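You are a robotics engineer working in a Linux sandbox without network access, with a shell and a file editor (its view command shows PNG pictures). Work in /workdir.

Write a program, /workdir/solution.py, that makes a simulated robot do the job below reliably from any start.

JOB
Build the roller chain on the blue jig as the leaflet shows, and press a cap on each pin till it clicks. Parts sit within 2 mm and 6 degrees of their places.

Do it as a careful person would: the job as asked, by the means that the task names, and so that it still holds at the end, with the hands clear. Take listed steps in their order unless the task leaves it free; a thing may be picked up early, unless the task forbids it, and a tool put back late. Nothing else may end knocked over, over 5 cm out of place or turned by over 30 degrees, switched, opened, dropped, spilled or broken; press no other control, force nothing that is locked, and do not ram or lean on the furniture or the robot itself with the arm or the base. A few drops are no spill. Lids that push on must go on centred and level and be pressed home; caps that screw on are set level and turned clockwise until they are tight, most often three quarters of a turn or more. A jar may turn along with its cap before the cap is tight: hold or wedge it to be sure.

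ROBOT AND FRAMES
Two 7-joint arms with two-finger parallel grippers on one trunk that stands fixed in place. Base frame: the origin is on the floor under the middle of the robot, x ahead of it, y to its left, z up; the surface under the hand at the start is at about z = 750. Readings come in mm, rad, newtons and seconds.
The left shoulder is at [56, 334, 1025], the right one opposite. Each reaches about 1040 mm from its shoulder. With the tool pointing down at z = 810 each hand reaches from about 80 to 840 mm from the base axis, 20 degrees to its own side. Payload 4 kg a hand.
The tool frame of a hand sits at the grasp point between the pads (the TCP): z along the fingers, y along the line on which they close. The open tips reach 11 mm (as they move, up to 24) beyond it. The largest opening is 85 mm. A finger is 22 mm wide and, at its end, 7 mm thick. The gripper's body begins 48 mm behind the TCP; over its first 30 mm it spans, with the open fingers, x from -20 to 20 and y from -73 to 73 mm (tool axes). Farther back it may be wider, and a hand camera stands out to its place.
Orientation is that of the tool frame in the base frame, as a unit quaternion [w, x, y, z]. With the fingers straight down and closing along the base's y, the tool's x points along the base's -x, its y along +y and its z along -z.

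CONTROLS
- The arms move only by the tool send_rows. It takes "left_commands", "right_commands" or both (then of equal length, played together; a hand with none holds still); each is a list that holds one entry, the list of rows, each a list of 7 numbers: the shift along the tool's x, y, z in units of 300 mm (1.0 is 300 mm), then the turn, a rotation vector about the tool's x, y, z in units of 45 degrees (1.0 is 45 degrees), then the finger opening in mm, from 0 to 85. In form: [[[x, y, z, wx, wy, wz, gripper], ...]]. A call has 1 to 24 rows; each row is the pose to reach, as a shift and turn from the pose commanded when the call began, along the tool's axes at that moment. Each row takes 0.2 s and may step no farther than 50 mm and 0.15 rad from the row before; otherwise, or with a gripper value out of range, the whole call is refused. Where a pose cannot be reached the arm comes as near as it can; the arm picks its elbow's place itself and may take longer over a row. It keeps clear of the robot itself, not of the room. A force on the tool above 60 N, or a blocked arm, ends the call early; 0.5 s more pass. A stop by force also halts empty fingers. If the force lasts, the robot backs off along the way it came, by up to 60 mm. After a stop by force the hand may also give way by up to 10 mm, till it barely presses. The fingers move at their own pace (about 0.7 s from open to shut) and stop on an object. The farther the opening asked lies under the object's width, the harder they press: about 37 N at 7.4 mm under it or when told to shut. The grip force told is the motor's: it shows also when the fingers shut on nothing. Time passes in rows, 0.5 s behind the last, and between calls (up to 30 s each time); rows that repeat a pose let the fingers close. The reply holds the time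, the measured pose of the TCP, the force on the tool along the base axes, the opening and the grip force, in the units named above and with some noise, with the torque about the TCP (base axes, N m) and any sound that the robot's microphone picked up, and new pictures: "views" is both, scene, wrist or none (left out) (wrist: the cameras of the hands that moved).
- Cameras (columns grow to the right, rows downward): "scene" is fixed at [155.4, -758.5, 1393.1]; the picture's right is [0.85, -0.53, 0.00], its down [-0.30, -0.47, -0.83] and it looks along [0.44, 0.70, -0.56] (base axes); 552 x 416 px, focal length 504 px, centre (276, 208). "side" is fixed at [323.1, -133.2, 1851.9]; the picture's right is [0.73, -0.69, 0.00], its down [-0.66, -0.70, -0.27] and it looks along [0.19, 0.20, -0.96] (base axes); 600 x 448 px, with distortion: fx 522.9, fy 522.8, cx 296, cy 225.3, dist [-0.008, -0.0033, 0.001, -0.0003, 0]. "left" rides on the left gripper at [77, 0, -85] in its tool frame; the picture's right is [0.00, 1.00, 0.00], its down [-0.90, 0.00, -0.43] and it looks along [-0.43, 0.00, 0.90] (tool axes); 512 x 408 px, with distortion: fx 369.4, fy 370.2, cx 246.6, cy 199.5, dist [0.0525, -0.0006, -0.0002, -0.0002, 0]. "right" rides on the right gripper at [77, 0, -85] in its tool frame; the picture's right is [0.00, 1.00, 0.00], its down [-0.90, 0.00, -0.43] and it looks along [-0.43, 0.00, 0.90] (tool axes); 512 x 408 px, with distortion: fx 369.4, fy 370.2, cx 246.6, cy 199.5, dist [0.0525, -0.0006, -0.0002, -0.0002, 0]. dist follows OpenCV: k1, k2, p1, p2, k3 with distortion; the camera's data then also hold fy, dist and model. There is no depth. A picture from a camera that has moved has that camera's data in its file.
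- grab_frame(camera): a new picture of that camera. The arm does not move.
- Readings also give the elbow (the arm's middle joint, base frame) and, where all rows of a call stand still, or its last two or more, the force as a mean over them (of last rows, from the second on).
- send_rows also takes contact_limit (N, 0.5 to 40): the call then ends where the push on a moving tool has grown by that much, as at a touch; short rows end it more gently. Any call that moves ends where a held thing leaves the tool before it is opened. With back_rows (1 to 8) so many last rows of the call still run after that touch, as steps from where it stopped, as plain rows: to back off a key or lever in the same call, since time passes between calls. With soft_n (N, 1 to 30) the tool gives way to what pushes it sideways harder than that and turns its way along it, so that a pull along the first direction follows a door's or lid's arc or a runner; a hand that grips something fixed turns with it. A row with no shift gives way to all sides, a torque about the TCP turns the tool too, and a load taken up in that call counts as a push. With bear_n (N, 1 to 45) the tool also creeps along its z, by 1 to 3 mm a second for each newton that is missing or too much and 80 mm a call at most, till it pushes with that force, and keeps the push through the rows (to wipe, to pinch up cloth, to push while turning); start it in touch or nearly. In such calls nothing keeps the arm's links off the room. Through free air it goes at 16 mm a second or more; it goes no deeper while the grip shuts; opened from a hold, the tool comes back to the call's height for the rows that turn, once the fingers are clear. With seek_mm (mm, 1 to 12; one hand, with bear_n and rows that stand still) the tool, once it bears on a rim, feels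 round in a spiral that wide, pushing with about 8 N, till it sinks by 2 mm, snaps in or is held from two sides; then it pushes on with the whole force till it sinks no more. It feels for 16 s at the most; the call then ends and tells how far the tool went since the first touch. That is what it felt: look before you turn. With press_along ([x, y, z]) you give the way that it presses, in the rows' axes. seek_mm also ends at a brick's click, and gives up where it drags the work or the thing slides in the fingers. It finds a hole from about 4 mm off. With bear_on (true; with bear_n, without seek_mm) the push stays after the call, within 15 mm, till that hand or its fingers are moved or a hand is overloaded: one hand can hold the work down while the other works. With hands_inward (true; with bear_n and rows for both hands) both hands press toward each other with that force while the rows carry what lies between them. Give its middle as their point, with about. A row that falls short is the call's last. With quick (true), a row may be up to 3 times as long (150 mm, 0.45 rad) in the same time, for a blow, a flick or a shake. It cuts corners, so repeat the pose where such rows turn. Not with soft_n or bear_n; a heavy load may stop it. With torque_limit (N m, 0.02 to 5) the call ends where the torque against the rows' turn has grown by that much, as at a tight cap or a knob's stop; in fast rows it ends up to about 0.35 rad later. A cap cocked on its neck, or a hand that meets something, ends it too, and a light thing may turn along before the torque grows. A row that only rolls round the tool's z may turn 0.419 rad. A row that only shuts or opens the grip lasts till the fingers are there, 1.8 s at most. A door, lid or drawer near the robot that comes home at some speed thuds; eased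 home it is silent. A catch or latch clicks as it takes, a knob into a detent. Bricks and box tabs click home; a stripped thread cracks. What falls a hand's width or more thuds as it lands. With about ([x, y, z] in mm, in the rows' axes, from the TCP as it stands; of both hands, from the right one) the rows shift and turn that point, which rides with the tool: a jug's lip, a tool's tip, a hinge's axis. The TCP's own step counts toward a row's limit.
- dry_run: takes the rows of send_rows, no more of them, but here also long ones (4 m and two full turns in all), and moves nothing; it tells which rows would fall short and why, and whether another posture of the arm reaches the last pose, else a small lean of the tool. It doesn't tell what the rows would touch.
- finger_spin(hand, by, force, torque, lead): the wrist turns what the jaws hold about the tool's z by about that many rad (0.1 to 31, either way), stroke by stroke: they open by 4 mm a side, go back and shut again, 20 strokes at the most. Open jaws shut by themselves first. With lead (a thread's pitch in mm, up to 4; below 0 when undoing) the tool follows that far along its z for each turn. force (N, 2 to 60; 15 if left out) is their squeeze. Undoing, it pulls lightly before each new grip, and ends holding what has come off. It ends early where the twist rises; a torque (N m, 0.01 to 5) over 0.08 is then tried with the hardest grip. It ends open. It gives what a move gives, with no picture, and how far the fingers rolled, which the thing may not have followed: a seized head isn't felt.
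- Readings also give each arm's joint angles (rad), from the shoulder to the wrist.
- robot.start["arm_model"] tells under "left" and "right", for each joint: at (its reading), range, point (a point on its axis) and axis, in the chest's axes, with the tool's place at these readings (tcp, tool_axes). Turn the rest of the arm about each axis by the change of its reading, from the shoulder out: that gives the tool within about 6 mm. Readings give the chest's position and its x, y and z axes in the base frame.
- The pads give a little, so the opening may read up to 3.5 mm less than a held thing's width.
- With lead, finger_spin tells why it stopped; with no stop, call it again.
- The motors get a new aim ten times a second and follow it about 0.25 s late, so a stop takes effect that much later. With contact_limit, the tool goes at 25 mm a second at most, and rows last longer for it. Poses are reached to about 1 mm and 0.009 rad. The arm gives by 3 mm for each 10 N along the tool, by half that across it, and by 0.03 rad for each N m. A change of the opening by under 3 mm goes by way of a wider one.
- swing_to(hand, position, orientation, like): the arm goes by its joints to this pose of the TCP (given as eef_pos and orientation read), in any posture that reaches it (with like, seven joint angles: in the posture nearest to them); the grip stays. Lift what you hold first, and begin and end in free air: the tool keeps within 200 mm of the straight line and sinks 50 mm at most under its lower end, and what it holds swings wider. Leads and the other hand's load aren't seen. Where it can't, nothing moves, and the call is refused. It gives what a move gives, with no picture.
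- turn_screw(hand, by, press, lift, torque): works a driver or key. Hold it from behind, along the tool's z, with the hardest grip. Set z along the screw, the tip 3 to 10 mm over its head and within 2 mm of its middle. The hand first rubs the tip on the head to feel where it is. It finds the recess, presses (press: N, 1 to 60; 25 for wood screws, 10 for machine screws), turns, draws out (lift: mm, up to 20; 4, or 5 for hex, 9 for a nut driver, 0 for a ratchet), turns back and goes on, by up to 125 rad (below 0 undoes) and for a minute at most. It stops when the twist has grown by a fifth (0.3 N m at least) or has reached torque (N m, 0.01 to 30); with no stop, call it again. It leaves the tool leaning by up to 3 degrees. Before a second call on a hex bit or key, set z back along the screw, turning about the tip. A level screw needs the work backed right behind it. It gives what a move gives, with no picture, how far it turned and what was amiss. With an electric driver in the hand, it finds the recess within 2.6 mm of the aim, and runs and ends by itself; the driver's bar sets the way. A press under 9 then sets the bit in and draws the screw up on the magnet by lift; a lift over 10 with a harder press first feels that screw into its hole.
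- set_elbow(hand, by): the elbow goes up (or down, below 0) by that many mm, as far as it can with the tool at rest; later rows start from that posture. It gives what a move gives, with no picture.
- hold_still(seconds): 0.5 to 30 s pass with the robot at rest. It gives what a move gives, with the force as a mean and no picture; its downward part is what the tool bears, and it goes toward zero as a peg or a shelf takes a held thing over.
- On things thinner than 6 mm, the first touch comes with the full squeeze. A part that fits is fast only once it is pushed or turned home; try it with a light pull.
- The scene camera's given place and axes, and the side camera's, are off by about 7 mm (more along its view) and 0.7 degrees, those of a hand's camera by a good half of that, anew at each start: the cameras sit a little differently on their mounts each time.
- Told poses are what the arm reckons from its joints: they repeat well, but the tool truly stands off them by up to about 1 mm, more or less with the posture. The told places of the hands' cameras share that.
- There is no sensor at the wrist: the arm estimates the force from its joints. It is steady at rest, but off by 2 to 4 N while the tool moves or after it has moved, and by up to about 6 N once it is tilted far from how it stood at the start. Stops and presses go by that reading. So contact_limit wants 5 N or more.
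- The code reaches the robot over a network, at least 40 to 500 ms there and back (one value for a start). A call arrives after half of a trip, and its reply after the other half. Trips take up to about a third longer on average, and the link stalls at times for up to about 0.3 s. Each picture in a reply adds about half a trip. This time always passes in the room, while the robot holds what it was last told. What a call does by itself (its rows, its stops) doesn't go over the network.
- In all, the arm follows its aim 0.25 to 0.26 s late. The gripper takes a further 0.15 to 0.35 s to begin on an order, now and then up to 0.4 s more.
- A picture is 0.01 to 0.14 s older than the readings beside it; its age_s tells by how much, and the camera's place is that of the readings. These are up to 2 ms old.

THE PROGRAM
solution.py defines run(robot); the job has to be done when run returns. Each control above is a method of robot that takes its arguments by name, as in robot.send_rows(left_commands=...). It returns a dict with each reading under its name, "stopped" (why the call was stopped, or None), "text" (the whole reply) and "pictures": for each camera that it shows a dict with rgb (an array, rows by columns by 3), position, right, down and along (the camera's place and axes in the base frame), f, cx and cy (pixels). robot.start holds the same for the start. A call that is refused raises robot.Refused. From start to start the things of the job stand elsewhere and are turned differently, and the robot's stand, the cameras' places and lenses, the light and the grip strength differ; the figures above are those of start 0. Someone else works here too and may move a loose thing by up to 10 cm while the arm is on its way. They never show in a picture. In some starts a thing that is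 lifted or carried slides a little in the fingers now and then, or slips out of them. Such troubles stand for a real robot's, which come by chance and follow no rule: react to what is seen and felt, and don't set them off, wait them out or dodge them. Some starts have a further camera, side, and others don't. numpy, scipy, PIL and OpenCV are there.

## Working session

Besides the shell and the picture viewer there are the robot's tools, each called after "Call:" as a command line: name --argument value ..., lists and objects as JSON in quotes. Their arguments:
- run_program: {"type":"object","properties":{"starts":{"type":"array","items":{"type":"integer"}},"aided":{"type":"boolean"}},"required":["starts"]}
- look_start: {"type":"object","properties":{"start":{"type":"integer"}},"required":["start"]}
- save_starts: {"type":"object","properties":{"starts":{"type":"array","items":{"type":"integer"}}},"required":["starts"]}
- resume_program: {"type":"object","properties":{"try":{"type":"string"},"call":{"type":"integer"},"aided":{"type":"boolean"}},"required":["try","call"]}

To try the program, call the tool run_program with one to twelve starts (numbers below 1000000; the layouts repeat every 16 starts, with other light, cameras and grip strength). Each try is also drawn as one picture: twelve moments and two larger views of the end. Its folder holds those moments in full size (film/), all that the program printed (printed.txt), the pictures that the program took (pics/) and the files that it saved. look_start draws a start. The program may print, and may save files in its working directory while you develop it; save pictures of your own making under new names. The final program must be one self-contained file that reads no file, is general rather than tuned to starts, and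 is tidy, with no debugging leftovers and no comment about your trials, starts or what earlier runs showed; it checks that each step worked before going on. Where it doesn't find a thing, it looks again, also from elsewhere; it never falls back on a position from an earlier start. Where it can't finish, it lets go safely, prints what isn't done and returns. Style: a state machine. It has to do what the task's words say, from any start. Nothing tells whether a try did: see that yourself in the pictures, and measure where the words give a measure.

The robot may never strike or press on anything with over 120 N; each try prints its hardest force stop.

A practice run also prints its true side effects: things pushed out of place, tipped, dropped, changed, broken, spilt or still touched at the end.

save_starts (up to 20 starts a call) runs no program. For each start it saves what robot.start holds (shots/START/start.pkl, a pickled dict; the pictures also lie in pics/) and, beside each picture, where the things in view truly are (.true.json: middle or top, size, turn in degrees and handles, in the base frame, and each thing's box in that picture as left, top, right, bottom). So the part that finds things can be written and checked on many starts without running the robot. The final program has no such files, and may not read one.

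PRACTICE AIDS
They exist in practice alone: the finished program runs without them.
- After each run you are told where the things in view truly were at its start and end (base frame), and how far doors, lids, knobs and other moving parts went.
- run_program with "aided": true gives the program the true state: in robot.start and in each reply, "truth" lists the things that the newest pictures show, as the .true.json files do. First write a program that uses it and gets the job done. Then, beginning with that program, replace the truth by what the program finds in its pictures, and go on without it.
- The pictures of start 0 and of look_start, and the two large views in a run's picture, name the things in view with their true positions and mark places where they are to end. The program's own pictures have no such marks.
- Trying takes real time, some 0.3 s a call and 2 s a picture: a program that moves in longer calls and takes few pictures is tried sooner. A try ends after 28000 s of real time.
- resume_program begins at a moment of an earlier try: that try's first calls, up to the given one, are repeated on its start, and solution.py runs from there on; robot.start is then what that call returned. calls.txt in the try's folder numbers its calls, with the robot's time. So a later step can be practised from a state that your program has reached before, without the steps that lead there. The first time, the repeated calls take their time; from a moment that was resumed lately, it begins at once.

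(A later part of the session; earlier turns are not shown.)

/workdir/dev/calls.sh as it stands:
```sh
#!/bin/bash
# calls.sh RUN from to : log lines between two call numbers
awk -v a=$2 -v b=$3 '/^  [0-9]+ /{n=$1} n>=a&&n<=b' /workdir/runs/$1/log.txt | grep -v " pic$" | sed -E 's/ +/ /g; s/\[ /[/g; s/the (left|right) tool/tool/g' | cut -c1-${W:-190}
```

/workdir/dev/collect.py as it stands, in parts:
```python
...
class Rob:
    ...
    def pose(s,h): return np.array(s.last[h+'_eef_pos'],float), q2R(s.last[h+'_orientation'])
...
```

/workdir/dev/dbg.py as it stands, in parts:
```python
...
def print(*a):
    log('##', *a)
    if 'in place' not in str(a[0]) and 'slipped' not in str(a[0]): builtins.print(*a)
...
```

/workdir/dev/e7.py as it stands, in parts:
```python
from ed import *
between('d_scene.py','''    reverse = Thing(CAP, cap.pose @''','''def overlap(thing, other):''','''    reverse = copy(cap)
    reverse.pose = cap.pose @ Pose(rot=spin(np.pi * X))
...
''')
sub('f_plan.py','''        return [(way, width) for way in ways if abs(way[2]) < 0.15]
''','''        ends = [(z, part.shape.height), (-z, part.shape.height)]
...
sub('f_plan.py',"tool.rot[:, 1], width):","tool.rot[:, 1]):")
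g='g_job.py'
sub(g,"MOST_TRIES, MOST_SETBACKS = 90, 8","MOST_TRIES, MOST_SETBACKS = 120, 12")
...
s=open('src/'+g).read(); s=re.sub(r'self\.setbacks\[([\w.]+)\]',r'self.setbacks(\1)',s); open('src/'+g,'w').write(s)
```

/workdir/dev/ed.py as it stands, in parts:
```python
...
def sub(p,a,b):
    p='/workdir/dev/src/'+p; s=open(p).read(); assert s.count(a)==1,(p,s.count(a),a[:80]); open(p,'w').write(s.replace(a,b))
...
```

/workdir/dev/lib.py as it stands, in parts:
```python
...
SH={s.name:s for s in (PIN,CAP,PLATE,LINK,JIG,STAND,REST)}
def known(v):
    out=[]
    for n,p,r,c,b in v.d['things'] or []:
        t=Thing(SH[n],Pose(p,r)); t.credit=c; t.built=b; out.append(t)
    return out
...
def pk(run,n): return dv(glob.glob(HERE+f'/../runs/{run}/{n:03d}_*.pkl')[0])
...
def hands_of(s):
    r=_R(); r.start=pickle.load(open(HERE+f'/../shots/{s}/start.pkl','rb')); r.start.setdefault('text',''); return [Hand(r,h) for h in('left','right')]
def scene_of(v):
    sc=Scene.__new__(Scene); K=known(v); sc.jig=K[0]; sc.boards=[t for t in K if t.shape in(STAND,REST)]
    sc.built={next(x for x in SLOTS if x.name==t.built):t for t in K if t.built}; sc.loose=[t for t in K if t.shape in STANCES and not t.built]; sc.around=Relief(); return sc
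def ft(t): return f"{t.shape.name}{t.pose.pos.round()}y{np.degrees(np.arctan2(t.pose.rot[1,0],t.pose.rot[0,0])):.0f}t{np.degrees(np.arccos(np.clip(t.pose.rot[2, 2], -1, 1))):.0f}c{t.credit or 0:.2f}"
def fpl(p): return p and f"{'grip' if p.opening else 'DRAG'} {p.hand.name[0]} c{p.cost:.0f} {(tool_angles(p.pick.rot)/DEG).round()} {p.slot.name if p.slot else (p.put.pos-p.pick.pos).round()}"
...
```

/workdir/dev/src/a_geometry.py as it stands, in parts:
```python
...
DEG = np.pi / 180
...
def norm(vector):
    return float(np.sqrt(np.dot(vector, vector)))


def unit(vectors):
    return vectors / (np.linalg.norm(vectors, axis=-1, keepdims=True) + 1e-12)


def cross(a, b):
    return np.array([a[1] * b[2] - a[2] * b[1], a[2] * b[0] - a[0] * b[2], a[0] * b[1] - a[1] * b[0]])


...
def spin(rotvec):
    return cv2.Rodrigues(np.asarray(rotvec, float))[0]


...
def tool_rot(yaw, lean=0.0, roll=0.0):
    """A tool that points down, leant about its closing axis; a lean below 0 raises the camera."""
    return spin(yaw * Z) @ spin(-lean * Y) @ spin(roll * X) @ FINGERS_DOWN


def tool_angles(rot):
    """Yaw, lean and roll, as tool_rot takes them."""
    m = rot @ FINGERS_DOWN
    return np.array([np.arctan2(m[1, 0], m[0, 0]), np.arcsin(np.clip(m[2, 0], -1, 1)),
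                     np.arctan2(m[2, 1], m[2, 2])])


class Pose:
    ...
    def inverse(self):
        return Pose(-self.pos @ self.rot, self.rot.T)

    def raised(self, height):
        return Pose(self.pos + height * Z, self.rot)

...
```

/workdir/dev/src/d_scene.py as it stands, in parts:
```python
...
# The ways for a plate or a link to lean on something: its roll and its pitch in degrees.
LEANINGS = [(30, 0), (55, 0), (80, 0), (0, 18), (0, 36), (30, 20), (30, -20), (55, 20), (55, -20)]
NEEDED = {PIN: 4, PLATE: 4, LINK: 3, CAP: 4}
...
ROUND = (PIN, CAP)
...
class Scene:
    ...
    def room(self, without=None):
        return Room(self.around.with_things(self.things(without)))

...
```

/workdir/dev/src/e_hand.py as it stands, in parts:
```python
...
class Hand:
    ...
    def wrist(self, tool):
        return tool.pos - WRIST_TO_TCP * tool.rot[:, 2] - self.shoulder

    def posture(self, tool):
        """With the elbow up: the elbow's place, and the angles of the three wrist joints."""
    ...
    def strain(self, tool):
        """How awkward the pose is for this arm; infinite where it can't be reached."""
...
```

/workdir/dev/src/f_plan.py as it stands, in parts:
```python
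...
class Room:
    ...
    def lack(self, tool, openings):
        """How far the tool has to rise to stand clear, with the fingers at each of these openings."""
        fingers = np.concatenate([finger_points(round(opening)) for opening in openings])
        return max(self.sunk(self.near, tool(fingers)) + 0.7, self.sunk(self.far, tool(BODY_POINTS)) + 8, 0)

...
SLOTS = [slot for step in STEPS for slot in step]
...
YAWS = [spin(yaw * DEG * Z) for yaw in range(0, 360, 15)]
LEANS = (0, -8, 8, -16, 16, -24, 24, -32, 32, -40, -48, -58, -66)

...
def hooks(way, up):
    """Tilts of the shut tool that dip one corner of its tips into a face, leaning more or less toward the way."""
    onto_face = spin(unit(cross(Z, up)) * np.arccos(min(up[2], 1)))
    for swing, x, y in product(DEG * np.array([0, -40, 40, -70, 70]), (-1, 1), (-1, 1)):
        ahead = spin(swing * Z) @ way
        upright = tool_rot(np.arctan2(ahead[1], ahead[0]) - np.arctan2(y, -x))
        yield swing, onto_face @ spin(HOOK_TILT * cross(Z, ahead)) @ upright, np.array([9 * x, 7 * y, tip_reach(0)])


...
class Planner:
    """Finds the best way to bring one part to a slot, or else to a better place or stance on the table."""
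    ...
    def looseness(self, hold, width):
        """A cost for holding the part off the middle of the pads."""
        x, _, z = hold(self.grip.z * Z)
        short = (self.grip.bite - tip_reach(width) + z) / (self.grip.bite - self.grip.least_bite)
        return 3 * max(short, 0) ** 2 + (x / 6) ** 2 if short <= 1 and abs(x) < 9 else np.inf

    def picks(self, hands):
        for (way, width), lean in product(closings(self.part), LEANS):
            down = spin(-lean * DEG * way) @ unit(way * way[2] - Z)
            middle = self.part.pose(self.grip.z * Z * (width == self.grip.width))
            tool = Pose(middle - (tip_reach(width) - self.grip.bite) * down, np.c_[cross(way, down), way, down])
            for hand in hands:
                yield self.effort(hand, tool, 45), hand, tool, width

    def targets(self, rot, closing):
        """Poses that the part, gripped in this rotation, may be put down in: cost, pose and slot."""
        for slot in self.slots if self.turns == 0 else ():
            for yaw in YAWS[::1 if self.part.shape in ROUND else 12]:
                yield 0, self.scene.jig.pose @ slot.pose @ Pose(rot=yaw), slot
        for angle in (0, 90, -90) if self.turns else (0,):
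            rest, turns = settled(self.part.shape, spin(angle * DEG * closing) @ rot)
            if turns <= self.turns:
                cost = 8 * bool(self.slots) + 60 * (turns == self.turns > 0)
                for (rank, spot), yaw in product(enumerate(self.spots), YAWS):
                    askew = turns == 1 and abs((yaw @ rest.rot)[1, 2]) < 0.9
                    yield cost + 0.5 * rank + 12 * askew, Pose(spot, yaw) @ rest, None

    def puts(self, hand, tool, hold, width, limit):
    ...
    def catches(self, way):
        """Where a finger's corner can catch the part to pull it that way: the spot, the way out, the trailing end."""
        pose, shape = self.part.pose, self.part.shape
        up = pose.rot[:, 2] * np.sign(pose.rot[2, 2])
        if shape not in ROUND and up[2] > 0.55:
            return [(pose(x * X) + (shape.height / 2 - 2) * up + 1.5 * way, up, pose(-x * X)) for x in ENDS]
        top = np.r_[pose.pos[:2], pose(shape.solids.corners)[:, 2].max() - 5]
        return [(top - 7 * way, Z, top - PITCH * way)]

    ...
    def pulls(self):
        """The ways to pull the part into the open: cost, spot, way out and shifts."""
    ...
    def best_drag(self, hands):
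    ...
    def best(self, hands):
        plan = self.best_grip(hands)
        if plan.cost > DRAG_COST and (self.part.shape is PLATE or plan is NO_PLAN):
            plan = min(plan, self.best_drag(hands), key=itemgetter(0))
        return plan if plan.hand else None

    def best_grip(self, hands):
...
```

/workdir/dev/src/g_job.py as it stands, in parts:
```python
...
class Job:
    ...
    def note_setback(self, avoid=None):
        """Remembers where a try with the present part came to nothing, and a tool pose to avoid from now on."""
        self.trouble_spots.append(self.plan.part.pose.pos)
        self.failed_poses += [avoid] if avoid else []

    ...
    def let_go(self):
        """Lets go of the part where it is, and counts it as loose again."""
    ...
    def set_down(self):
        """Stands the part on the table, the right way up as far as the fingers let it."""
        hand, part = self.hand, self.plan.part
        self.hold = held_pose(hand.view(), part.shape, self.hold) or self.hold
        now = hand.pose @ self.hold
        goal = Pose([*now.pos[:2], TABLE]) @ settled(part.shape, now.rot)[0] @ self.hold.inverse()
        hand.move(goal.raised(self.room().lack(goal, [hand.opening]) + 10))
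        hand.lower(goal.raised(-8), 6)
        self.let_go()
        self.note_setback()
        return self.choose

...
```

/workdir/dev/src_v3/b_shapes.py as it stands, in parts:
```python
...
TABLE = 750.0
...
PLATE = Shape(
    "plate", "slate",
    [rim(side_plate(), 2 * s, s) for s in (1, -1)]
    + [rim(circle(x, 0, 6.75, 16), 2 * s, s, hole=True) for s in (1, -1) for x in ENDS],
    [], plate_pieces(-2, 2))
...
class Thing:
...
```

Call:
run_program --starts '[12,15,11,14]' --aided true

```text
start 12: the program ran to its end; ended at 1176 s after 615 calls; force stops 0; side effects: none; picture: runs/021_start12/film.png
truly, at the start (base frame, mm): chain pin middle [708.0, 215.0, 774.0], turned -4.0 degrees; outer plate middle [442.0, -326.0, 770.0], turned -24.0 degrees; chain pin middle [538.0, -2.0, 786.0], turned -3.0 degrees; outer plate middle [420.0, -375.0, 770.0], turned -24.0 degrees; chain pin middle [544.0, -50.0, 786.0], turned -132.0 degrees; outer plate middle [399.0, -425.0, 770.0], turned -24.0 degrees; chain pin middle [427.0, -73.0, 774.0], turned 85.0 degrees; outer plate middle [377.0, -474.0, 770.0], turned -24.0 degrees; roller link middle [586.0, 156.0, 765.0], turned -125.0 degrees; roller link middle [338.0, 10.0, 765.0], turned -164.0 degrees; roller link middle [634.0, -22.0, 765.0], turned 95.0 degrees; retaining cap middle [640.0, -135.0, 755.0], turned 31.0 degrees; retaining cap middle [428.0, 83.0, 755.0], turned 115.0 degrees; retaining cap middle [669.0, -373.0, 755.0], turned -139.0 degrees; retaining cap middle [622.0, -304.0, 755.0], turned -117.0 degrees; pin stand middle [500.0, 210.0, 763.0], turned -90.0 degrees
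truly, at the end (base frame, mm): chain pin middle [540.0, -115.0, 786.0], turned -4.0 degrees; outer plate middle [540.0, -40.0, 768.0], turned 90.0 degrees; chain pin middle [540.0, -15.0, 786.0], turned -3.0 degrees; outer plate middle [540.0, -139.0, 768.0], turned 90.0 degrees; chain pin middle [540.0, -65.0, 786.0], turned -133.0 degrees; outer plate middle [540.0, -140.0, 803.0], turned 90.0 degrees; chain pin middle [540.0, -165.0, 786.0], turned -62.0 degrees; outer plate middle [540.0, -40.0, 803.0], turned 90.0 degrees; roller link middle [540.0, -190.0, 786.0], turned 90.0 degrees; roller link middle [540.0, -90.0, 786.0], turned -90.0 degrees; roller link middle [540.0, 10.0, 786.0], turned 90.0 degrees; retaining cap middle [540.0, -165.0, 811.0], turned 31.0 degrees; retaining cap middle [540.0, -15.0, 811.0], turned 116.0 degrees; retaining cap middle [540.0, -115.0, 811.0], turned -140.0 degrees; retaining cap middle [540.0, -65.0, 811.0], turned 118.0 degrees; plate rest middle [410.0, -400.0, 759.0], turned -114.0 degrees
The chain is built and all four caps have clicked.

start 15: the program ran to its end; ended at 2561 s after 1183 calls; force stops 0; side effects: none; picture: runs/021_start15/film.png
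truly, at the start (base frame, mm): chain pin middle [772.0, 251.0, 774.0], turned 39.0 degrees; outer plate middle [572.0, -234.0, 770.0], turned 3.0 degrees; chain pin middle [498.0, 184.0, 774.0], turned 46.0 degrees; outer plate middle [575.0, -288.0, 770.0], turned 3.0 degrees; chain pin middle [572.0, 39.0, 786.0], turned 30.0 degrees; outer plate middle [578.0, -342.0, 770.0], turned 3.0 degrees; chain pin middle [516.0, -19.0, 774.0], turned 133.0 degrees; outer plate middle [581.0, -396.0, 770.0], turned 3.0 degrees; roller link middle [626.0, 371.0, 765.0], turned -92.0 degrees; roller link middle [426.0, 185.0, 765.0], turned 59.0 degrees; roller link middle [663.0, 86.0, 765.0], turned -1.0 degrees; retaining cap middle [516.0, -148.0, 755.0], turned 52.0 degrees; retaining cap middle [711.0, -51.0, 755.0], turned 179.0 degrees; retaining cap middle [465.0, -346.0, 755.0], turned -17.0 degrees; retaining cap middle [412.0, -239.0, 755.0], turned -104.0 degrees; pin stand middle [550.0, 310.0, 763.0], turned -90.0 degrees
truly, at the end (base frame, mm): 
No cap was found that the hands can take.
Not done: cap 4

start 11: the program ran to its end; ended at 1294 s after 611 calls; force stops 0; side effects: none; picture: runs/021_start11/film.png
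truly, at the start (base frame, mm): chain pin middle [685.0, 348.0, 774.0], turned -108.0 degrees; outer plate middle [650.0, -316.0, 770.0], turned 15.0 degrees; chain pin middle [631.0, -22.0, 786.0], turned 87.0 degrees; outer plate middle [664.0, -369.0, 770.0], turned 15.0 degrees; chain pin middle [542.0, 163.0, 774.0], turned 99.0 degrees; outer plate middle [678.0, -421.0, 770.0], turned 15.0 degrees; chain pin middle [801.0, -50.0, 774.0], turned 6.0 degrees; outer plate middle [692.0, -473.0, 770.0], turned 15.0 degrees; roller link middle [761.0, 159.0, 765.0], turned -45.0 degrees; roller link middle [537.0, -23.0, 765.0], turned -69.0 degrees; roller link middle [687.0, 157.0, 765.0], turned 94.0 degrees; retaining cap middle [755.0, -76.0, 755.0], turned -39.0 degrees; retaining cap middle [584.0, -297.0, 755.0], turned -82.0 degrees; retaining cap middle [720.0, -258.0, 755.0], turned -51.0 degrees; retaining cap middle [486.0, -347.0, 755.0], turned -129.0 degrees; pin stand middle [600.0, 210.0, 763.0], turned -90.0 degrees
truly, at the end (base frame, mm): chain pin middle [640.0, -65.0, 786.0], turned -138.0 degrees; outer plate middle [640.0, -139.0, 768.0], turned 90.0 degrees; chain pin middle [640.0, -115.0, 786.0], turned 90.0 degrees; outer plate middle [679.0, -124.0, 779.0], turned -170.0 degrees; chain pin middle [640.0, -15.0, 786.0], turned 100.0 degrees; outer plate middle [640.0, -40.0, 768.0], turned 90.0 degrees; chain pin middle [640.0, -165.0, 786.0], turned 5.0 degrees; outer plate middle [640.0, -140.0, 803.0], turned 90.0 degrees; roller link middle [640.0, 11.0, 786.0], turned -90.0 degrees; roller link middle [640.0, -90.0, 786.0], turned -90.0 degrees; roller link middle [640.0, -190.0, 786.0], turned 90.0 degrees; retaining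 cap middle [755.0, -76.0, 755.0], turned -39.0 degrees; retaining cap middle [584.0, -297.0, 755.0], turned -82.0 degrees; retaining cap middle [461.0, 1.0, 755.0], turned -49.0 degrees; retaining cap middle [486.0, -347.0, 755.0], turned -129.0 degrees; vee block middle [400.0, -750.0, 771.0], turned 0.0 degrees
No plate was found that the hands can take.
Not done: upper plate 2, cap 1, cap 2, cap 3, cap 4

start 14: the program ran to its end; ended at 1019 s after 595 calls; force stops 0; side effects: none; picture: runs/021_start14/film.png
truly, at the start (base frame, mm): chain pin middle [451.0, 74.0, 774.0], turned -102.0 degrees; outer plate middle [395.0, -116.0, 770.0], turned -5.0 degrees; chain pin middle [402.0, 369.0, 774.0], turned 101.0 degrees; outer plate middle [390.0, -170.0, 770.0], turned -5.0 degrees; chain pin middle [718.0, 169.0, 774.0], turned 108.0 degrees; outer plate middle [385.0, -223.0, 770.0], turned -5.0 degrees; chain pin middle [490.0, -60.0, 774.0], turned 33.0 degrees; outer plate middle [380.0, -277.0, 770.0], turned -5.0 degrees; roller link middle [649.0, 425.0, 765.0], turned 10.0 degrees; roller link middle [711.0, 258.0, 765.0], turned 98.0 degrees; roller link middle [643.0, 206.0, 765.0], turned -107.0 degrees; retaining cap middle [396.0, 173.0, 755.0], turned 84.0 degrees; retaining cap middle [434.0, -49.0, 755.0], turned 45.0 degrees; retaining cap middle [618.0, 59.0, 755.0], turned 156.0 degrees; retaining cap middle [643.0, -276.0, 755.0], turned 47.0 degrees; pin stand middle [500.0, 310.0, 763.0], turned -90.0 degrees
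truly, at the end (base frame, mm): chain pin middle [540.0, -15.0, 786.0], turned 157.0 degrees; outer plate middle [540.0, 60.0, 768.0], turned 90.0 degrees; chain pin middle [540.0, 85.0, 786.0], turned 100.0 degrees; outer plate middle [540.0, -40.0, 768.0], turned -90.0 degrees; chain pin middle [540.0, 35.0, 786.0], turned 103.0 degrees; outer plate middle [540.0, 60.0, 803.0], turned 90.0 degrees; chain pin middle [540.0, -65.0, 786.0], turned 34.0 degrees; outer plate middle [540.0, -40.0, 803.0], turned 90.0 degrees; roller link middle [540.0, -90.0, 786.0], turned -91.0 degrees; roller link middle [540.0, 110.0, 786.0], turned 90.0 degrees; roller link middle [540.0, 10.0, 786.0], turned 90.0 degrees; retaining cap middle [540.0, 85.0, 811.0], turned 74.0 degrees; retaining cap middle [540.0, -65.0, 811.0], turned 47.0 degrees; retaining cap middle [540.0, 35.0, 811.0], turned 161.0 degrees; retaining cap middle [540.0, -15.0, 811.0], turned 47.0 degrees; vee block middle [300.0, -650.0, 771.0], turned 0.0 degrees
The chain is built and all four caps have clicked.
```

```bash
cd /workdir/dev; cat fuzz1.txt | cut -c1-250 | tail -30; python3 ev.py 021_start15 0 9999 260 | tail -32
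```

```text
  File "/workdir/dev/lib.py", line 39, in dv
    d=raw(f); v=mk(d,Pose(*d['mount']),d['grey']); return v
                           ~^^^^^^^^^
KeyError: 'mount'

949 load /workdir/runs/010_start0/003_left_lift.pkl Traceback (most recent call last):
  File "/workdir/dev/fuzz.py", line 11, in <module>
    v=dv(f); sc=scene_of(v); H=hands_of(int(rng.integers(16)))
  File "/workdir/dev/lib.py", line 39, in dv
    d=raw(f); v=mk(d,Pose(*d['mount']),d['grey']); return v
                           ~^^^^^^^^^
KeyError: 'mount'

972 load /workdir/runs/010_start0/018_left_hover.pkl Traceback (most recent call last):
  File "/workdir/dev/fuzz.py", line 11, in <module>
    v=dv(f); sc=scene_of(v); H=hands_of(int(rng.integers(16)))
  File "/workdir/dev/lib.py", line 39, in dv
    d=raw(f); v=mk(d,Pose(*d['mount']),d['grey']); return v
                           ~^^^^^^^^^
KeyError: 'mount'

1015 load /workdir/runs/010_start0/029_left_left.pkl Traceback (most recent call last):
  File "/workdir/dev/fuzz.py", line 11, in <module>
    v=dv(f); sc=scene_of(v); H=hands_of(int(rng.integers(16)))
  File "/workdir/dev/lib.py", line 39, in dv
    d=raw(f); v=mk(d,Pose(*d['mount']),d['grey']); return v
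                           ~^^^^^^^^^
KeyError: 'mount'

done 1052
477 LOOK plate[634,-103,760]t25c0.60 r c17.5 DRAG 481u -plate[640,-107,768]t25c0.40 +plate[635,-107,757]t26c0.58
481 LOOK plate[635,-107,757]t26c0.58 r c17.9 DRAG 485u DRAG[0,-90] 493u +plate[638,-124,752]t0c0.84 T[639,-124,752]y89t0
493 LOOK plate[638,-124,752]t0c0.84 r c17.5 DRAG 497u
497 LOOK plate[637,-124,752]t0c0.68 l c17.9 DRAG 502u
502 LOOK plate[638,-124,752]t0c0.68 r c17.5 DRAG 507u DRAG[0,-90] 516u +plate[636,-185,752]t0c0.84 T[636,-184,752]y86t0
516 LOOK plate[636,-185,752]t0c0.84 r c2.6 520u DROP27 531u 533u +plate[616,-21,764]t0c0.50 T[616,-20,764]y83t180 535u 537u
537 LOOK plate[616,-20,764]t0c0.58 l c19.9 DRAG 542u(20s) DRAG[52,30] 551u +plate[654,14,752]t0c0.88 T[655,14,752]y72t180
570 LOOK cap[710,-51,755]t0c0.84 r c1.4 575u DROP37 586u +cap[638,-61,755]t180c0.76 T[638,-60,755]y48t180
586 LOOK cap[516,-150,755]t0c0.88 r c0.0 590u DROP0 601u +cap[519,-207,759]t91c0.78 T[519,-206,759]y17t90
601 LOOK cap[412,-240,755]t0c0.87 r c0.0 605u DROP17 616u +cap[470,-162,755]t180c0.77 T[470,-161,755]y-106t180
635 LOOK cap[469,-161,755]t180c0.71 l c31.3 640u G18.7 SET_DOWN
646 LOOK cap[519,-206,760]t90c0.74 r c36.9 655u DROP15 666u +cap[499,-45,759]t92c0.52 T[499,-45,759]y15t90 668u 670u 672u
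672 LOOK cap[499,-46,759]t92c0.67 r c38.0 676u G18.0 SET_DOWN
682 LOOK cap[379,141,756]t0c0.67 l c0.0 693u G19.3 seek PUSH ok
718 LOOK cap[461,2,759]t90c0.72 l c68.0 722u G10.4 SET_DOWN
728 LOOK cap[638,-61,755]t180c0.76 r c68.1 738u G18.7 SET_DOWN
744 LOOK cap[461,0,759]t90c0.72 l c35.9 754u G18.7 SET_DOWN
760 LOOK cap[459,-159,757]t0c0.72 r c0.0 771u
771 LOOK cap[459,-159,755]t180c0.66 l c31.2 777u G18.7 SET_DOWN
784 LOOK cap[461,2,760]t90c0.74 l c36.1 794u G17.6 SET_DOWN
825 LOOK cap[420,-80,755]t180c0.69 l c68.0 831u G18.7 SET_DOWN
837 LOOK cap[460,-0,755]t180c0.72 r c68.0 846u G18.7 SET_DOWN
852 LOOK cap[460,-0,755]t180c0.65 r c68.0 861u G18.7 SET_DOWN
867 LOOK cap[461,-1,756]t180c0.66 r c68.0 876u G18.7 SET_DOWN
882 LOOK cap[459,-1,755]t180c0.67 l c68.0 892u
892 LOOK cap[460,1,755]t180c0.73 r c68.0 898u G18.7 SET_DOWN
904 LOOK cap[460,-1,755]t180c0.69 r c68.0 913u G18.7 SET_DOWN
919 LOOK cap[459,-2,755]t180c0.67 r c68.0 928u G19.3 SET_DOWN
934 LOOK cap[459,-1,755]t180c0.67 r c68.0 943u G18.7 SET_DOWN
949 LOOK cap[459,-1,756]t180c0.67 l c68.0 958u G18.7 SET_DOWN
964 LOOK cap[460,0,756]t180c0.74 l c68.0 973u G18.7 SET_DOWN
979 LOOK cap[460,-0,756]t180c0.74 l c68.0 988u G18.4 SET_DOWN SEARCH 1001u 1003u 1007u 1009u 1011u 1013u 1015u 1018u 1021u 1024u 1026u 1029u 1032u 1037u 1042u 1044u 1049u 1051u 1054u 1056u 1058u 1060u 1062u 1064u 1066u 1068u 1071u 1073u 1076u 1078u 1081u 1084u
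```

```bash
cd /workdir/dev; python3 ev.py 021_start11 0 9999 300 | tail -16
```

```text
58 LOOK pin[802,-50,774]t0c0.60 r c5.8 62u DROP9 73u +pin[765,-53,774]t0c0.57 T[765,-54,774]y2t0
73 LOOK pin[765,-53,774]t0c0.57 r c3.5 77u DROP13 88u +pin[724,-87,774]t0c0.58 T[724,-88,774]y5t0
106 LOOK pin[543,163,774]t0c0.73 l c0.6 111u DROP33 122u +pin[621,16,786]t0c0.66 T[622,16,786]y95t0
122 LOOK pin[621,16,786]t0c0.66 r c0.6 127u DROP1 138u +pin[623,15,786]t0c0.67 T[623,15,786]y100t0
249 LOOK link[687,157,766]t0c0.67 l c8.6 253u G19.7 SET_DOWN
282 LOOK plate[664,-369,770]t0c0.58 r c0.4 286u DROP25 297u -cap[719,-259,755]t0c0.13 +cap[730,-255,755]t0c0.82 +plate[683,-279,752]t0c0.77 T[682,-279,752]y2t0
315 LOOK cap[730,-255,755]t0c0.82 r c0.7 319u G18.7 SET_DOWN
325 LOOK plate[681,-279,752]t0c0.58 r c17.9 DRAG 334u DRAG[16,58] 344u +plate[704,-243,752]t0c0.84 T[703,-242,752]y48t0
344 LOOK plate[704,-243,752]t0c0.84 r c4.4 348u DROP3 359u +plate[700,-228,752]t0c0.84 T[699,-228,752]y75t0
359 LOOK plate[700,-228,752]t0c0.84 r c16.8 DRAG 364u DRAG[15,-26] 374u +plate[711,-251,752]t0c0.85 T[710,-251,752]y86t0
374 LOOK plate[711,-251,752]t0c0.85 r c2.8 378u MISSGRIP
378 LOOK plate[711,-251,752]t0c0.63 r c2.8 389u DROP13 402u +plate[700,-165,752]t0c0.84 T[699,-165,752]y116t180
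402 LOOK plate[700,-165,752]t0c0.84 r c15.5 DRAG 406u(22s) DRAG[15,-26] 414u +plate[715,-190,752]t0c0.85 None
414 LOOK plate[715,-190,752]t0c0.85 r c3.7 419u DROP18 430u 432u 434u +plate[678,-122,774]t54c0.71 T[679,-124,779]y-170t122 SEARCH 437u -plate[678,-125,772]t0c0.11 439u 441u 443u 447u 449u 451u 453u 457u 459u 462u 465u 467u 471u 474u 478u 480u 482u 485u 487u 490u 492u 494u 496u 498u 500u 502u 504u 5
```

```bash
cd /workdir/dev; export OMP_NUM_THREADS=1 OPENBLAS_NUM_THREADS=1; grep -E '^[0-9]+ [a-z]+ /|SLOW' fuzz1.txt | awk '{print $2}' | sort | uniq -c; cat show.py t33.py; python3 show.py 021_start11:430,432,434,437
```

```text
      8 load
from lib import *
ims=[]
for a in sys.argv[1:]:
    r,ns=a.split(':')
    for n in ns.split(','):
        v=pk(r,int(n)); K=known(v); ims.append(draw(v,[t for t in K if not t.built and t.shape is not JIG],1,K))
sheet(ims,3)
"""t33.py RUN:n ... : plan for the part in work at that look, from the logged scene"""
from lib import *
from multiprocessing import Pool
def one(a):
    run,n=a; v=pk(run,n); sc=scene_of(v); H=hands_of(int(run.split('start')[1])%16); sh=SH[v.d['shape']]
    t=min((t for t in sc.loose if t.shape is sh),key=lambda t:norm(t.pose.pos-v.tool(75*Z)))
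    t0=time.time(); p=Planner(sc,t,[x for x in SLOTS if x.shape is sh and x not in sc.built][:2],[]).best(H)
    im=draw(v,[t],1)
    if p and not p.opening: cv2.arrowedLine(im,*[tuple(v.project(q(24*Z)).astype(int).tolist()) for q in (p.pick,p.put)],(255,0,0),2)
    return f"{run} {n} {ft(t)} {fpl(p)} {time.time()-t0:.1f}s",im
if __name__=='__main__':
    cv2.setNumThreads(1)
    R=Pool(2).map(one,[(r,int(k)) for r,n in (x.split(':') for x in sys.argv[1:]) for k in n.split(',')],1)
    for o,_ in R: print(o)
    sheet([i for _,i in R],3)
```

View /workdir/pics/a.png

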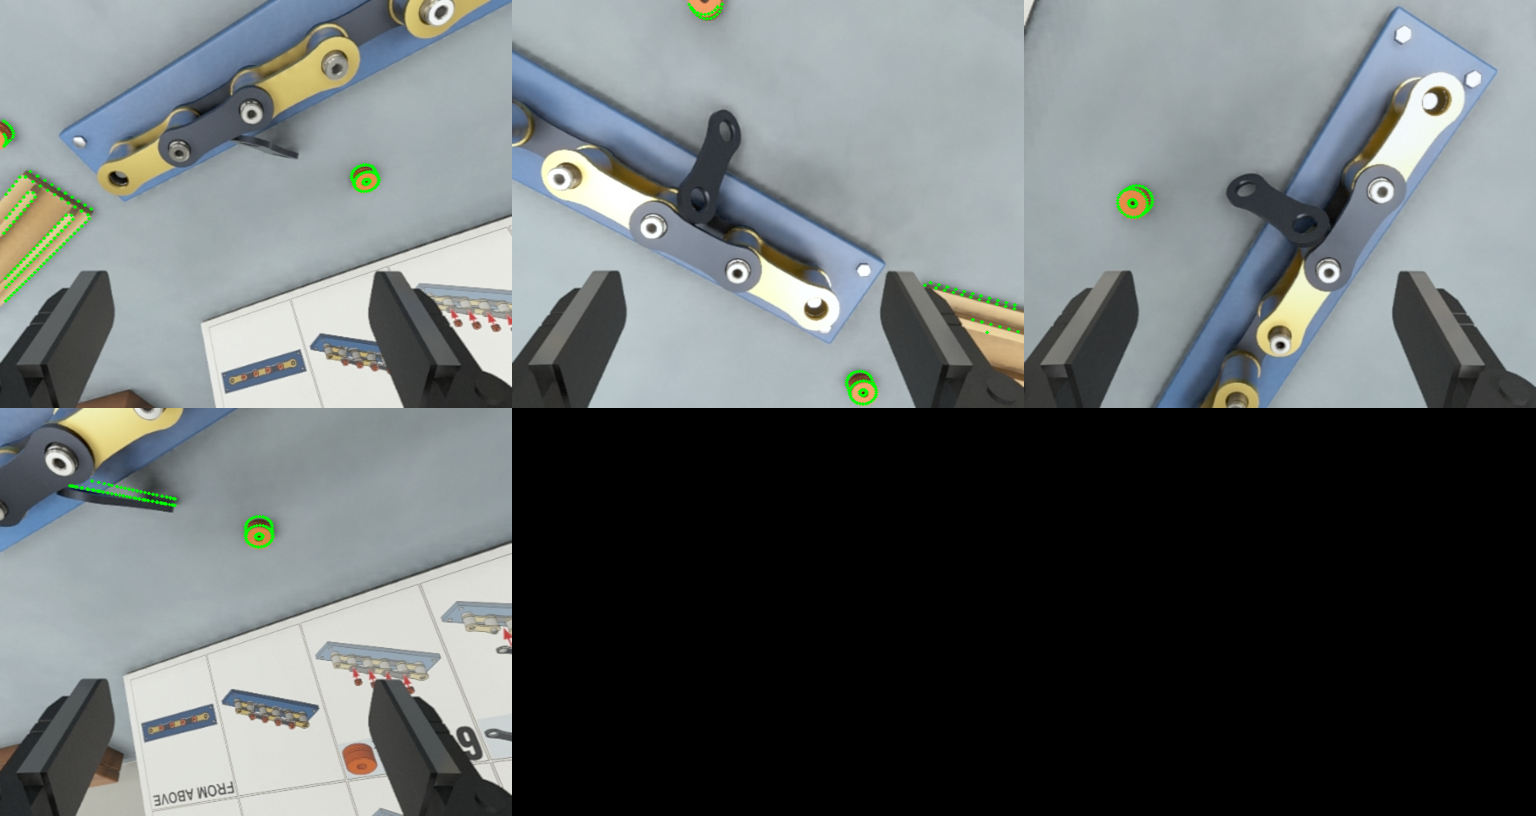

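```bash
cd /workdir/dev; export OMP_NUM_THREADS=1 OPENBLAS_NUM_THREADS=1; python3 t33.py 021_start15:640,777,831,846,876 ; python3 - <<'EOF'
from lib import *
v=pk('021_start15',846); print([ft(t) for t in known(v) if not t.built])
v=pk('021_start11',437); print([ft(t) for t in known(v) if not t.built])
sc=scene_of(v); t=[t for t in sc.loose if t.shape is PLATE][0]; print(t.pose.rot)
P=Planner(sc,t,[SLOTS[10]],[]); H=hands_of(11)
print(fpl(P.best_grip(H)), fpl(P.best_drag(H)) if P.best_drag(H).hand else None) if P.best_grip(H).hand else print('nogrip',P.best_drag(H).cost,[round(p[0]) for p in sorted(P.pulls(),key=itemgetter(0))[:10]])
EOF
grep -A12 '^LOOK cap\[4[0-9. ]* -*0\. 755' ../runs/021_start15/log.txt | sed -n '1,3p' | cut -c1-200; W=200 ./calls.sh 021_start15 635 646
```

```text
021_start15 640 cap[ 469. -161.  755.]y-0t180c0.71 grip l c31 [ 60. -48.   0.] [-22. 130.   3.] 0.8s
021_start15 777 cap[ 459. -159.  755.]y-1t180c0.66 grip l c31 [ 59. -48.   0.] [-12. 129.   3.] 0.8s
021_start15 831 cap[420. -80. 755.]y-1t180c0.69 grip l c68 [134.  -0.  -0.] [40. 80. -0.] 0.7s
021_start15 846 cap[460.  -0. 755.]y-1t180c0.72 grip r c68 [-136.    0.   -0.] [ 0. -0.  0.] 1.0s
021_start15 876 cap[461.  -1. 756.]y-0t180c0.66 grip r c68 [-135.   -0.   -0.] [-1.  1. -1.] 0.7s
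['jig[590.  10. 762.]y90t0c0.00', 'pin stand[550. 310. 764.]y90t0c0.00', 'plate rest[ 576. -316.  758.]y93t0c0.00', 'cap[460.  -0. 755.]y-1t180c0.72']
['jig[640. -90. 762.]y90t0c0.00', 'pin stand[600. 210. 764.]y90t0c0.00', 'plate rest[ 672. -396.  758.]y105t0c0.00', 'cap[ 584. -298.  755.]y0t0c0.85', 'cap[ 484. -346.  755.]y-0t0c0.82', 'cap[755. -75. 755.]y-0t0c0.83', 'cap[461.   1. 755.]y-1t0c0.82', 'plate[ 678. -122.  774.]y10t54c0.71']
[[ 0.75  0.28  0.6 ]
 [ 0.13  0.83 -0.54]
 [-0.65  0.48  0.58]]
nogrip 200 [13, 13, 13, 13, 13, 13, 14, 14, 14, 14]
LOOK cap[460.  -0. 755.]t180c0.72 r pick [459.8  -0.1 775.2] [-136.    0.   -0.] put [459.9  -0.1 775.4] [-136.   -0.   -0.] None cost 68.0
  842 t1937 send l [ 401.3  468.7 1042.7] [120.   0.  -0.] op31.1 F[ 0  0 -4]   
  843 t1941 send r [411.4  48.5 875.4] [-136.   -0.   -0.] op85.1 F[-1  2  0]   
 check cap 1 0.83 [0.7 -0.3 0.1 -0.6 -0.8 0. ]
## cap 1 is in place
CHOOSE 
LOOK cap[469. -161. 755.]t180c0.71 l pick [477.4 -147.3 772.6] [60. -48. 0.] put [455.4 -17. 775.3] [75. 42. 0.] None cost 31.3
 636 t1578 send r [398.5 -469.9 1040.9] [-120. -0. -0.] op85.1 F[0 3 -1] 
 637 t1583 send l [576.6 -115.8 839.7] [60. -48. 0.] op84.8 F[-5 -1 -3] 
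 639 t1585 send l [504.9 -99.3 821.9] [60. -48. 0.] op84.8 F[-5 -1 -1] 
 update 0.4s
GRASP cap[469. -161. 755.]t180c0.75 l pick [477.4 -147.3 772.6] [60. -48. 0.] put [455.5 -16.9 775.4] [75. 42. 0.] None cost 31.3
 641 t1589 send l [504.9 -99.3 822. ] [60. -48. 0.] op35.3 F[-5 -1 -1] 
 642 t1590 send l [477.3 -148.5 787.6] [60. -48. 0.] op35.3 F[-4 -2 -2] 
 643 t1591 send l [478.1 -147.2 773.7] [60. -48. -0.] op35.3 F[-5 0 2] cont7 
 644 t1593 send l [478.4 -146.9 774.6] [60. -48. -0.] op18.7 F[-6 1 3] 
CARRY 
 645 t1597 send l [455.7 -17.2 796.2] [75. 42. -0.] op18.7 F[0 0 -4] 
SET_DOWN 
 held 0.55 change [0.2 0.2 0. 0.1 -0. 1. ]
```

```bash
cd /workdir/dev; export OMP_NUM_THREADS=1 OPENBLAS_NUM_THREADS=1; python3 - <<'EOF'
from lib import *
v=pk('021_start15',846); sc=scene_of(v); t=sc.loose[0]; H=hands_of(15)
P=Planner(sc,t,[SLOTS[14]],[]); print(P.spots)
n=0
for cost,hand,tool,width in sorted(P.picks(H),key=itemgetter(0)):
    a=tool_angles(tool.rot)/DEG
    if abs(a[1])<39 or cost>60 or width<15: continue
    ops=(width,width+8,width+16); lack=P.room.lack(tool,ops); pick=tool.raised(lack); hold=pick.inverse()@t.pose
    puts=[(round(c),(tool_angles(p.rot)/DEG).round().tolist(),p.pos.round().tolist(),round(P.looseness(p.inverse()@tg,width),1)) for c,tg,p,s in P.puts(hand,pick,hold,width,60)][:2] if P.looseness(hold,width)<99 else None
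    n+=1
    if n%5==0 and n<120: print(round(cost,1),hand.name,a.round(),round(lack,1),round(P.looseness(hold,width),1),puts)
EOF
```

```text
[array([460.,   0., 750.]), array([420.,  60., 750.]), array([420., -60., 750.]), array([380.,   0., 750.]), array([460., 120., 750.]), array([ 460., -120.,  750.]), array([380., 120., 750.]), array([ 380., -120.,  750.])]
```

```bash
cd /workdir/dev; export OMP_NUM_THREADS=1 OPENBLAS_NUM_THREADS=1; python3 - <<'EOF'
from lib import *
H=hands_of(15); h=H[0]; print(h.shoulder)
for lean in (-48,42):
  print('lean',lean)
  for yaw in range(-180,180,30):
    tool=Pose([455,0,773],tool_rot(yaw*DEG,lean*DEG)); w=h.wrist(tool)
    print(yaw,round(h.strain(tool),1),'span',round(norm(w)),'other',round(norm(w+2*h.shoulder*Y)),np.array(h.posture(tool)[1]).round(2))
print('map: number of yaws (15 deg) with finite strain at lean -48 | best strain, left hand')
for x in range(380,700,40):
    print(x,' '.join(f"{sum(np.isfinite(s)):2d}/{min(min(s),99):2.0f}" for y in range(-240,321,80) for s in [[max(h.strain(p),h.strain(p.raised(45))) for yaw in range(0,360,15) for p in [Pose([x,y,773],tool_rot(yaw*DEG,-48*DEG))]]]))
EOF
```

```text
[  59.8  330.1 1024.9]
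lean -48
-180 inf span 372 other 372 [ 1.91  0.78 -2.96]
-150 inf span 488 other 294 [ 1.11  0.97 -2.58]
-120 inf span 601 other 312 [ 0.7   1.37 -2.49]
-90 inf span 687 other 410 [ 0.45  1.8  -2.59]
-60 inf span 737 other 529 [ 0.25  2.31 -2.81]
-30 inf span 744 other 634 [-0.12  2.34  2.98]
0 inf span 709 other 709 [-0.38  1.95  2.66]
30 inf span 634 other 744 [-0.61  1.51  2.51]
60 inf span 529 other 737 [-0.94  1.1   2.52]
90 inf span 410 other 687 [-1.59  0.8   2.81]
120 inf span 312 other 601 [-2.55  0.87 -3.11]
150 inf span 294 other 488 [2.86 0.94 3.1 ]
lean 42
-180 9.7 span 687 other 687 [-0.33  1.77 -0.46]
-150 8.0 span 618 other 720 [-0.56  1.4  -0.65]
-120 8.2 span 522 other 714 [-0.88  1.01 -0.7 ]
-90 8.9 span 414 other 668 [-1.51  0.7  -0.48]
-60 inf span 329 other 588 [-2.52  0.67 -0.07]
-30 inf span 313 other 485 [2.84 0.7  0.01]
0 9.3 span 380 other 380 [1.83 0.65 0.33]
30 8.3 span 485 other 313 [1.04 0.88 0.66]
60 8.0 span 588 other 329 [0.65 1.27 0.68]
90 8.5 span 668 other 414 [0.41 1.65 0.54]
120 inf span 714 other 522 [0.18 1.97 0.26]
150 inf span 720 other 618 [-0.09  2.04 -0.13]
map: number of yaws (15 deg) with finite strain at lean -48 | best strain, left hand
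380  4/13  3/13  0/99  0/99  0/99  0/99  0/99  0/99
420  3/13  3/13  0/99  0/99  0/99  0/99  0/99  0/99
460  4/12  3/13  5/13  0/99  0/99  0/99  0/99  0/99
500  4/13  4/13  6/13  0/99  0/99  0/99  0/99  0/99
540  7/12  6/13  6/13  6/13  0/99  0/99  0/99  0/99
580  7/12  8/12  6/13  7/13  5/13  0/99  0/99  0/99
620  4/12  6/12  7/12  7/13  6/13  6/13  6/13  4/14
660  4/12  6/12  7/12  6/13  6/13  6/13  6/13  7/13
```

```bash
cd /workdir/dev; export OMP_NUM_THREADS=1 OPENBLAS_NUM_THREADS=1; cp -r src src_v4; cat > e8.py <<'EOF'
from ed import *
sub('f_plan.py',"LEANS = (0, -8, 8, -16, 16, -24, 24, -32, 32, -40, -48, -58, -66)","LEANS = (0, -8, 8, -16, 16, -24, 24, -32, 32, -40, 40, -48, -58, -66)")
sub('f_plan.py',"""            if turns <= self.turns:
                cost = 8 * bool(self.slots) + 60 * (turns == self.turns > 0)
                for (rank, spot), yaw in product(enumerate(self.spots), YAWS):
                    askew = turns == 1 and abs((yaw @ rest.rot)[1, 2]) < 0.9
                    yield cost + 0.5 * rank + 12 * askew, Pose(spot, yaw) @ rest, None
""","""            for rank, spot in enumerate(self.spots) if turns <= self.turns else ():
                cost = 8 * bool(self.slots) + 0.5 * rank
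                if turns == self.turns > 0:
                    cost += 60 + 10 * sum(norm((spot - pose.pos)[:2]) < 40 for pose in [self.part.pose, *self.failed])
                for yaw in YAWS:
                    askew = turns == 1 and abs((yaw @ rest.rot)[1, 2]) < 0.9
                    yield cost + 12 * askew, Pose(spot, yaw) @ rest, None
""")
sub('g_job.py',"""        self.let_go()
        self.note_setback()
        return self.choose""","""        self.let_go()
        self.note_setback(self.plan.pick)
        return self.choose""")
sub('f_plan.py',"spin(unit(cross(Z, up)) * np.arccos(min(up[2], 1)))","spin(unit(cross(Z, up)) * np.arccos(np.clip(up[2], 0.87, 1)))")
sub('f_plan.py',"if shape not in ROUND and up[2] > 0.55:","if shape not in ROUND and up[2] > 0.4:")
sub('d_scene.py',"LEANINGS = [(30, 0), (55, 0), (80, 0), (0, 18), (0, 36), (30, 20), (30, -20), (55, 20), (55, -20)]",
"LEANINGS = [(30, 0), (55, 0), (80, 0), (0, 18), (0, 36), (0, 54), *product((30, 55), (-42, -20, 20, 42))]")
EOF
python3 e8.py; cat > t37.py <<'EOF'
from lib import *
from multiprocessing import Pool
def one(a):
    sh,tilt,ht,x=a
    v=pk('021_start15',846); sc=scene_of(v); H=hands_of(15); out=f'{sh} {tilt} x{x}:'; sh=SH[sh]
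    for y in range(-180,181,60):
        t=Thing(sh,Pose([x,y,TABLE+ht],spin(np.pi*Z*(y>0))@spin(tilt*DEG*X))); sc.loose=[t]
        p=Planner(sc,t,[s for s in SLOTS if s.shape is sh][-1:],[]).best(H); out+=f' {p.cost:3.0f}' if p else ' ---'
    return out
if __name__=='__main__':
    for o in Pool(2).map(one,[(*k,x) for k in (('cap',180,5),('cap',90,9.4),('pin',180,24),('pin',94,7.5),('link',90,12.9)) for x in (380,420,460,500)],1): print(o)
EOF
time python3 t37.py
```

```text
cap 180 x380:  32  45  45  45  45  45  32
cap 180 x420:  31  32  45  45  45  32  31
cap 180 x460:  31  31  32  45  32  31  31
cap 180 x500:  31  32  32  45  32  32  46
cap 90 x380:  68  68  35  34  35  68  68
cap 90 x420:  34  34  34  34  35  34  34
cap 90 x460:  34  34  34  34  34  34  34
cap 90 x500:  34  34  34  34  68  68  68
pin 180 x380:  30  43  43  43  43  43  30
pin 180 x420:  29  30  43  43  43  30  29
pin 180 x460:  29  30  30  43  30  30  29
pin 180 x500:  29  30  30  43  30  30  30
pin 94 x380:  69  69  37  36  37  69  69
pin 94 x420:  36  36  36  36  37  36  36
pin 94 x460:  36  36  36  36  36  36  36
pin 94 x500:  36  36  36  36  36  69  69
link 90 x380:  32  32  32  32  33  33  33
link 90 x420:  32  32  32  32  33  33  33
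link 90 x460:  32  32  32  33  33  33  33
link 90 x500:  32  32  32  33  33  33  33
real	0m55.748s
user	1m43.477s
sys	0m0.258s
```

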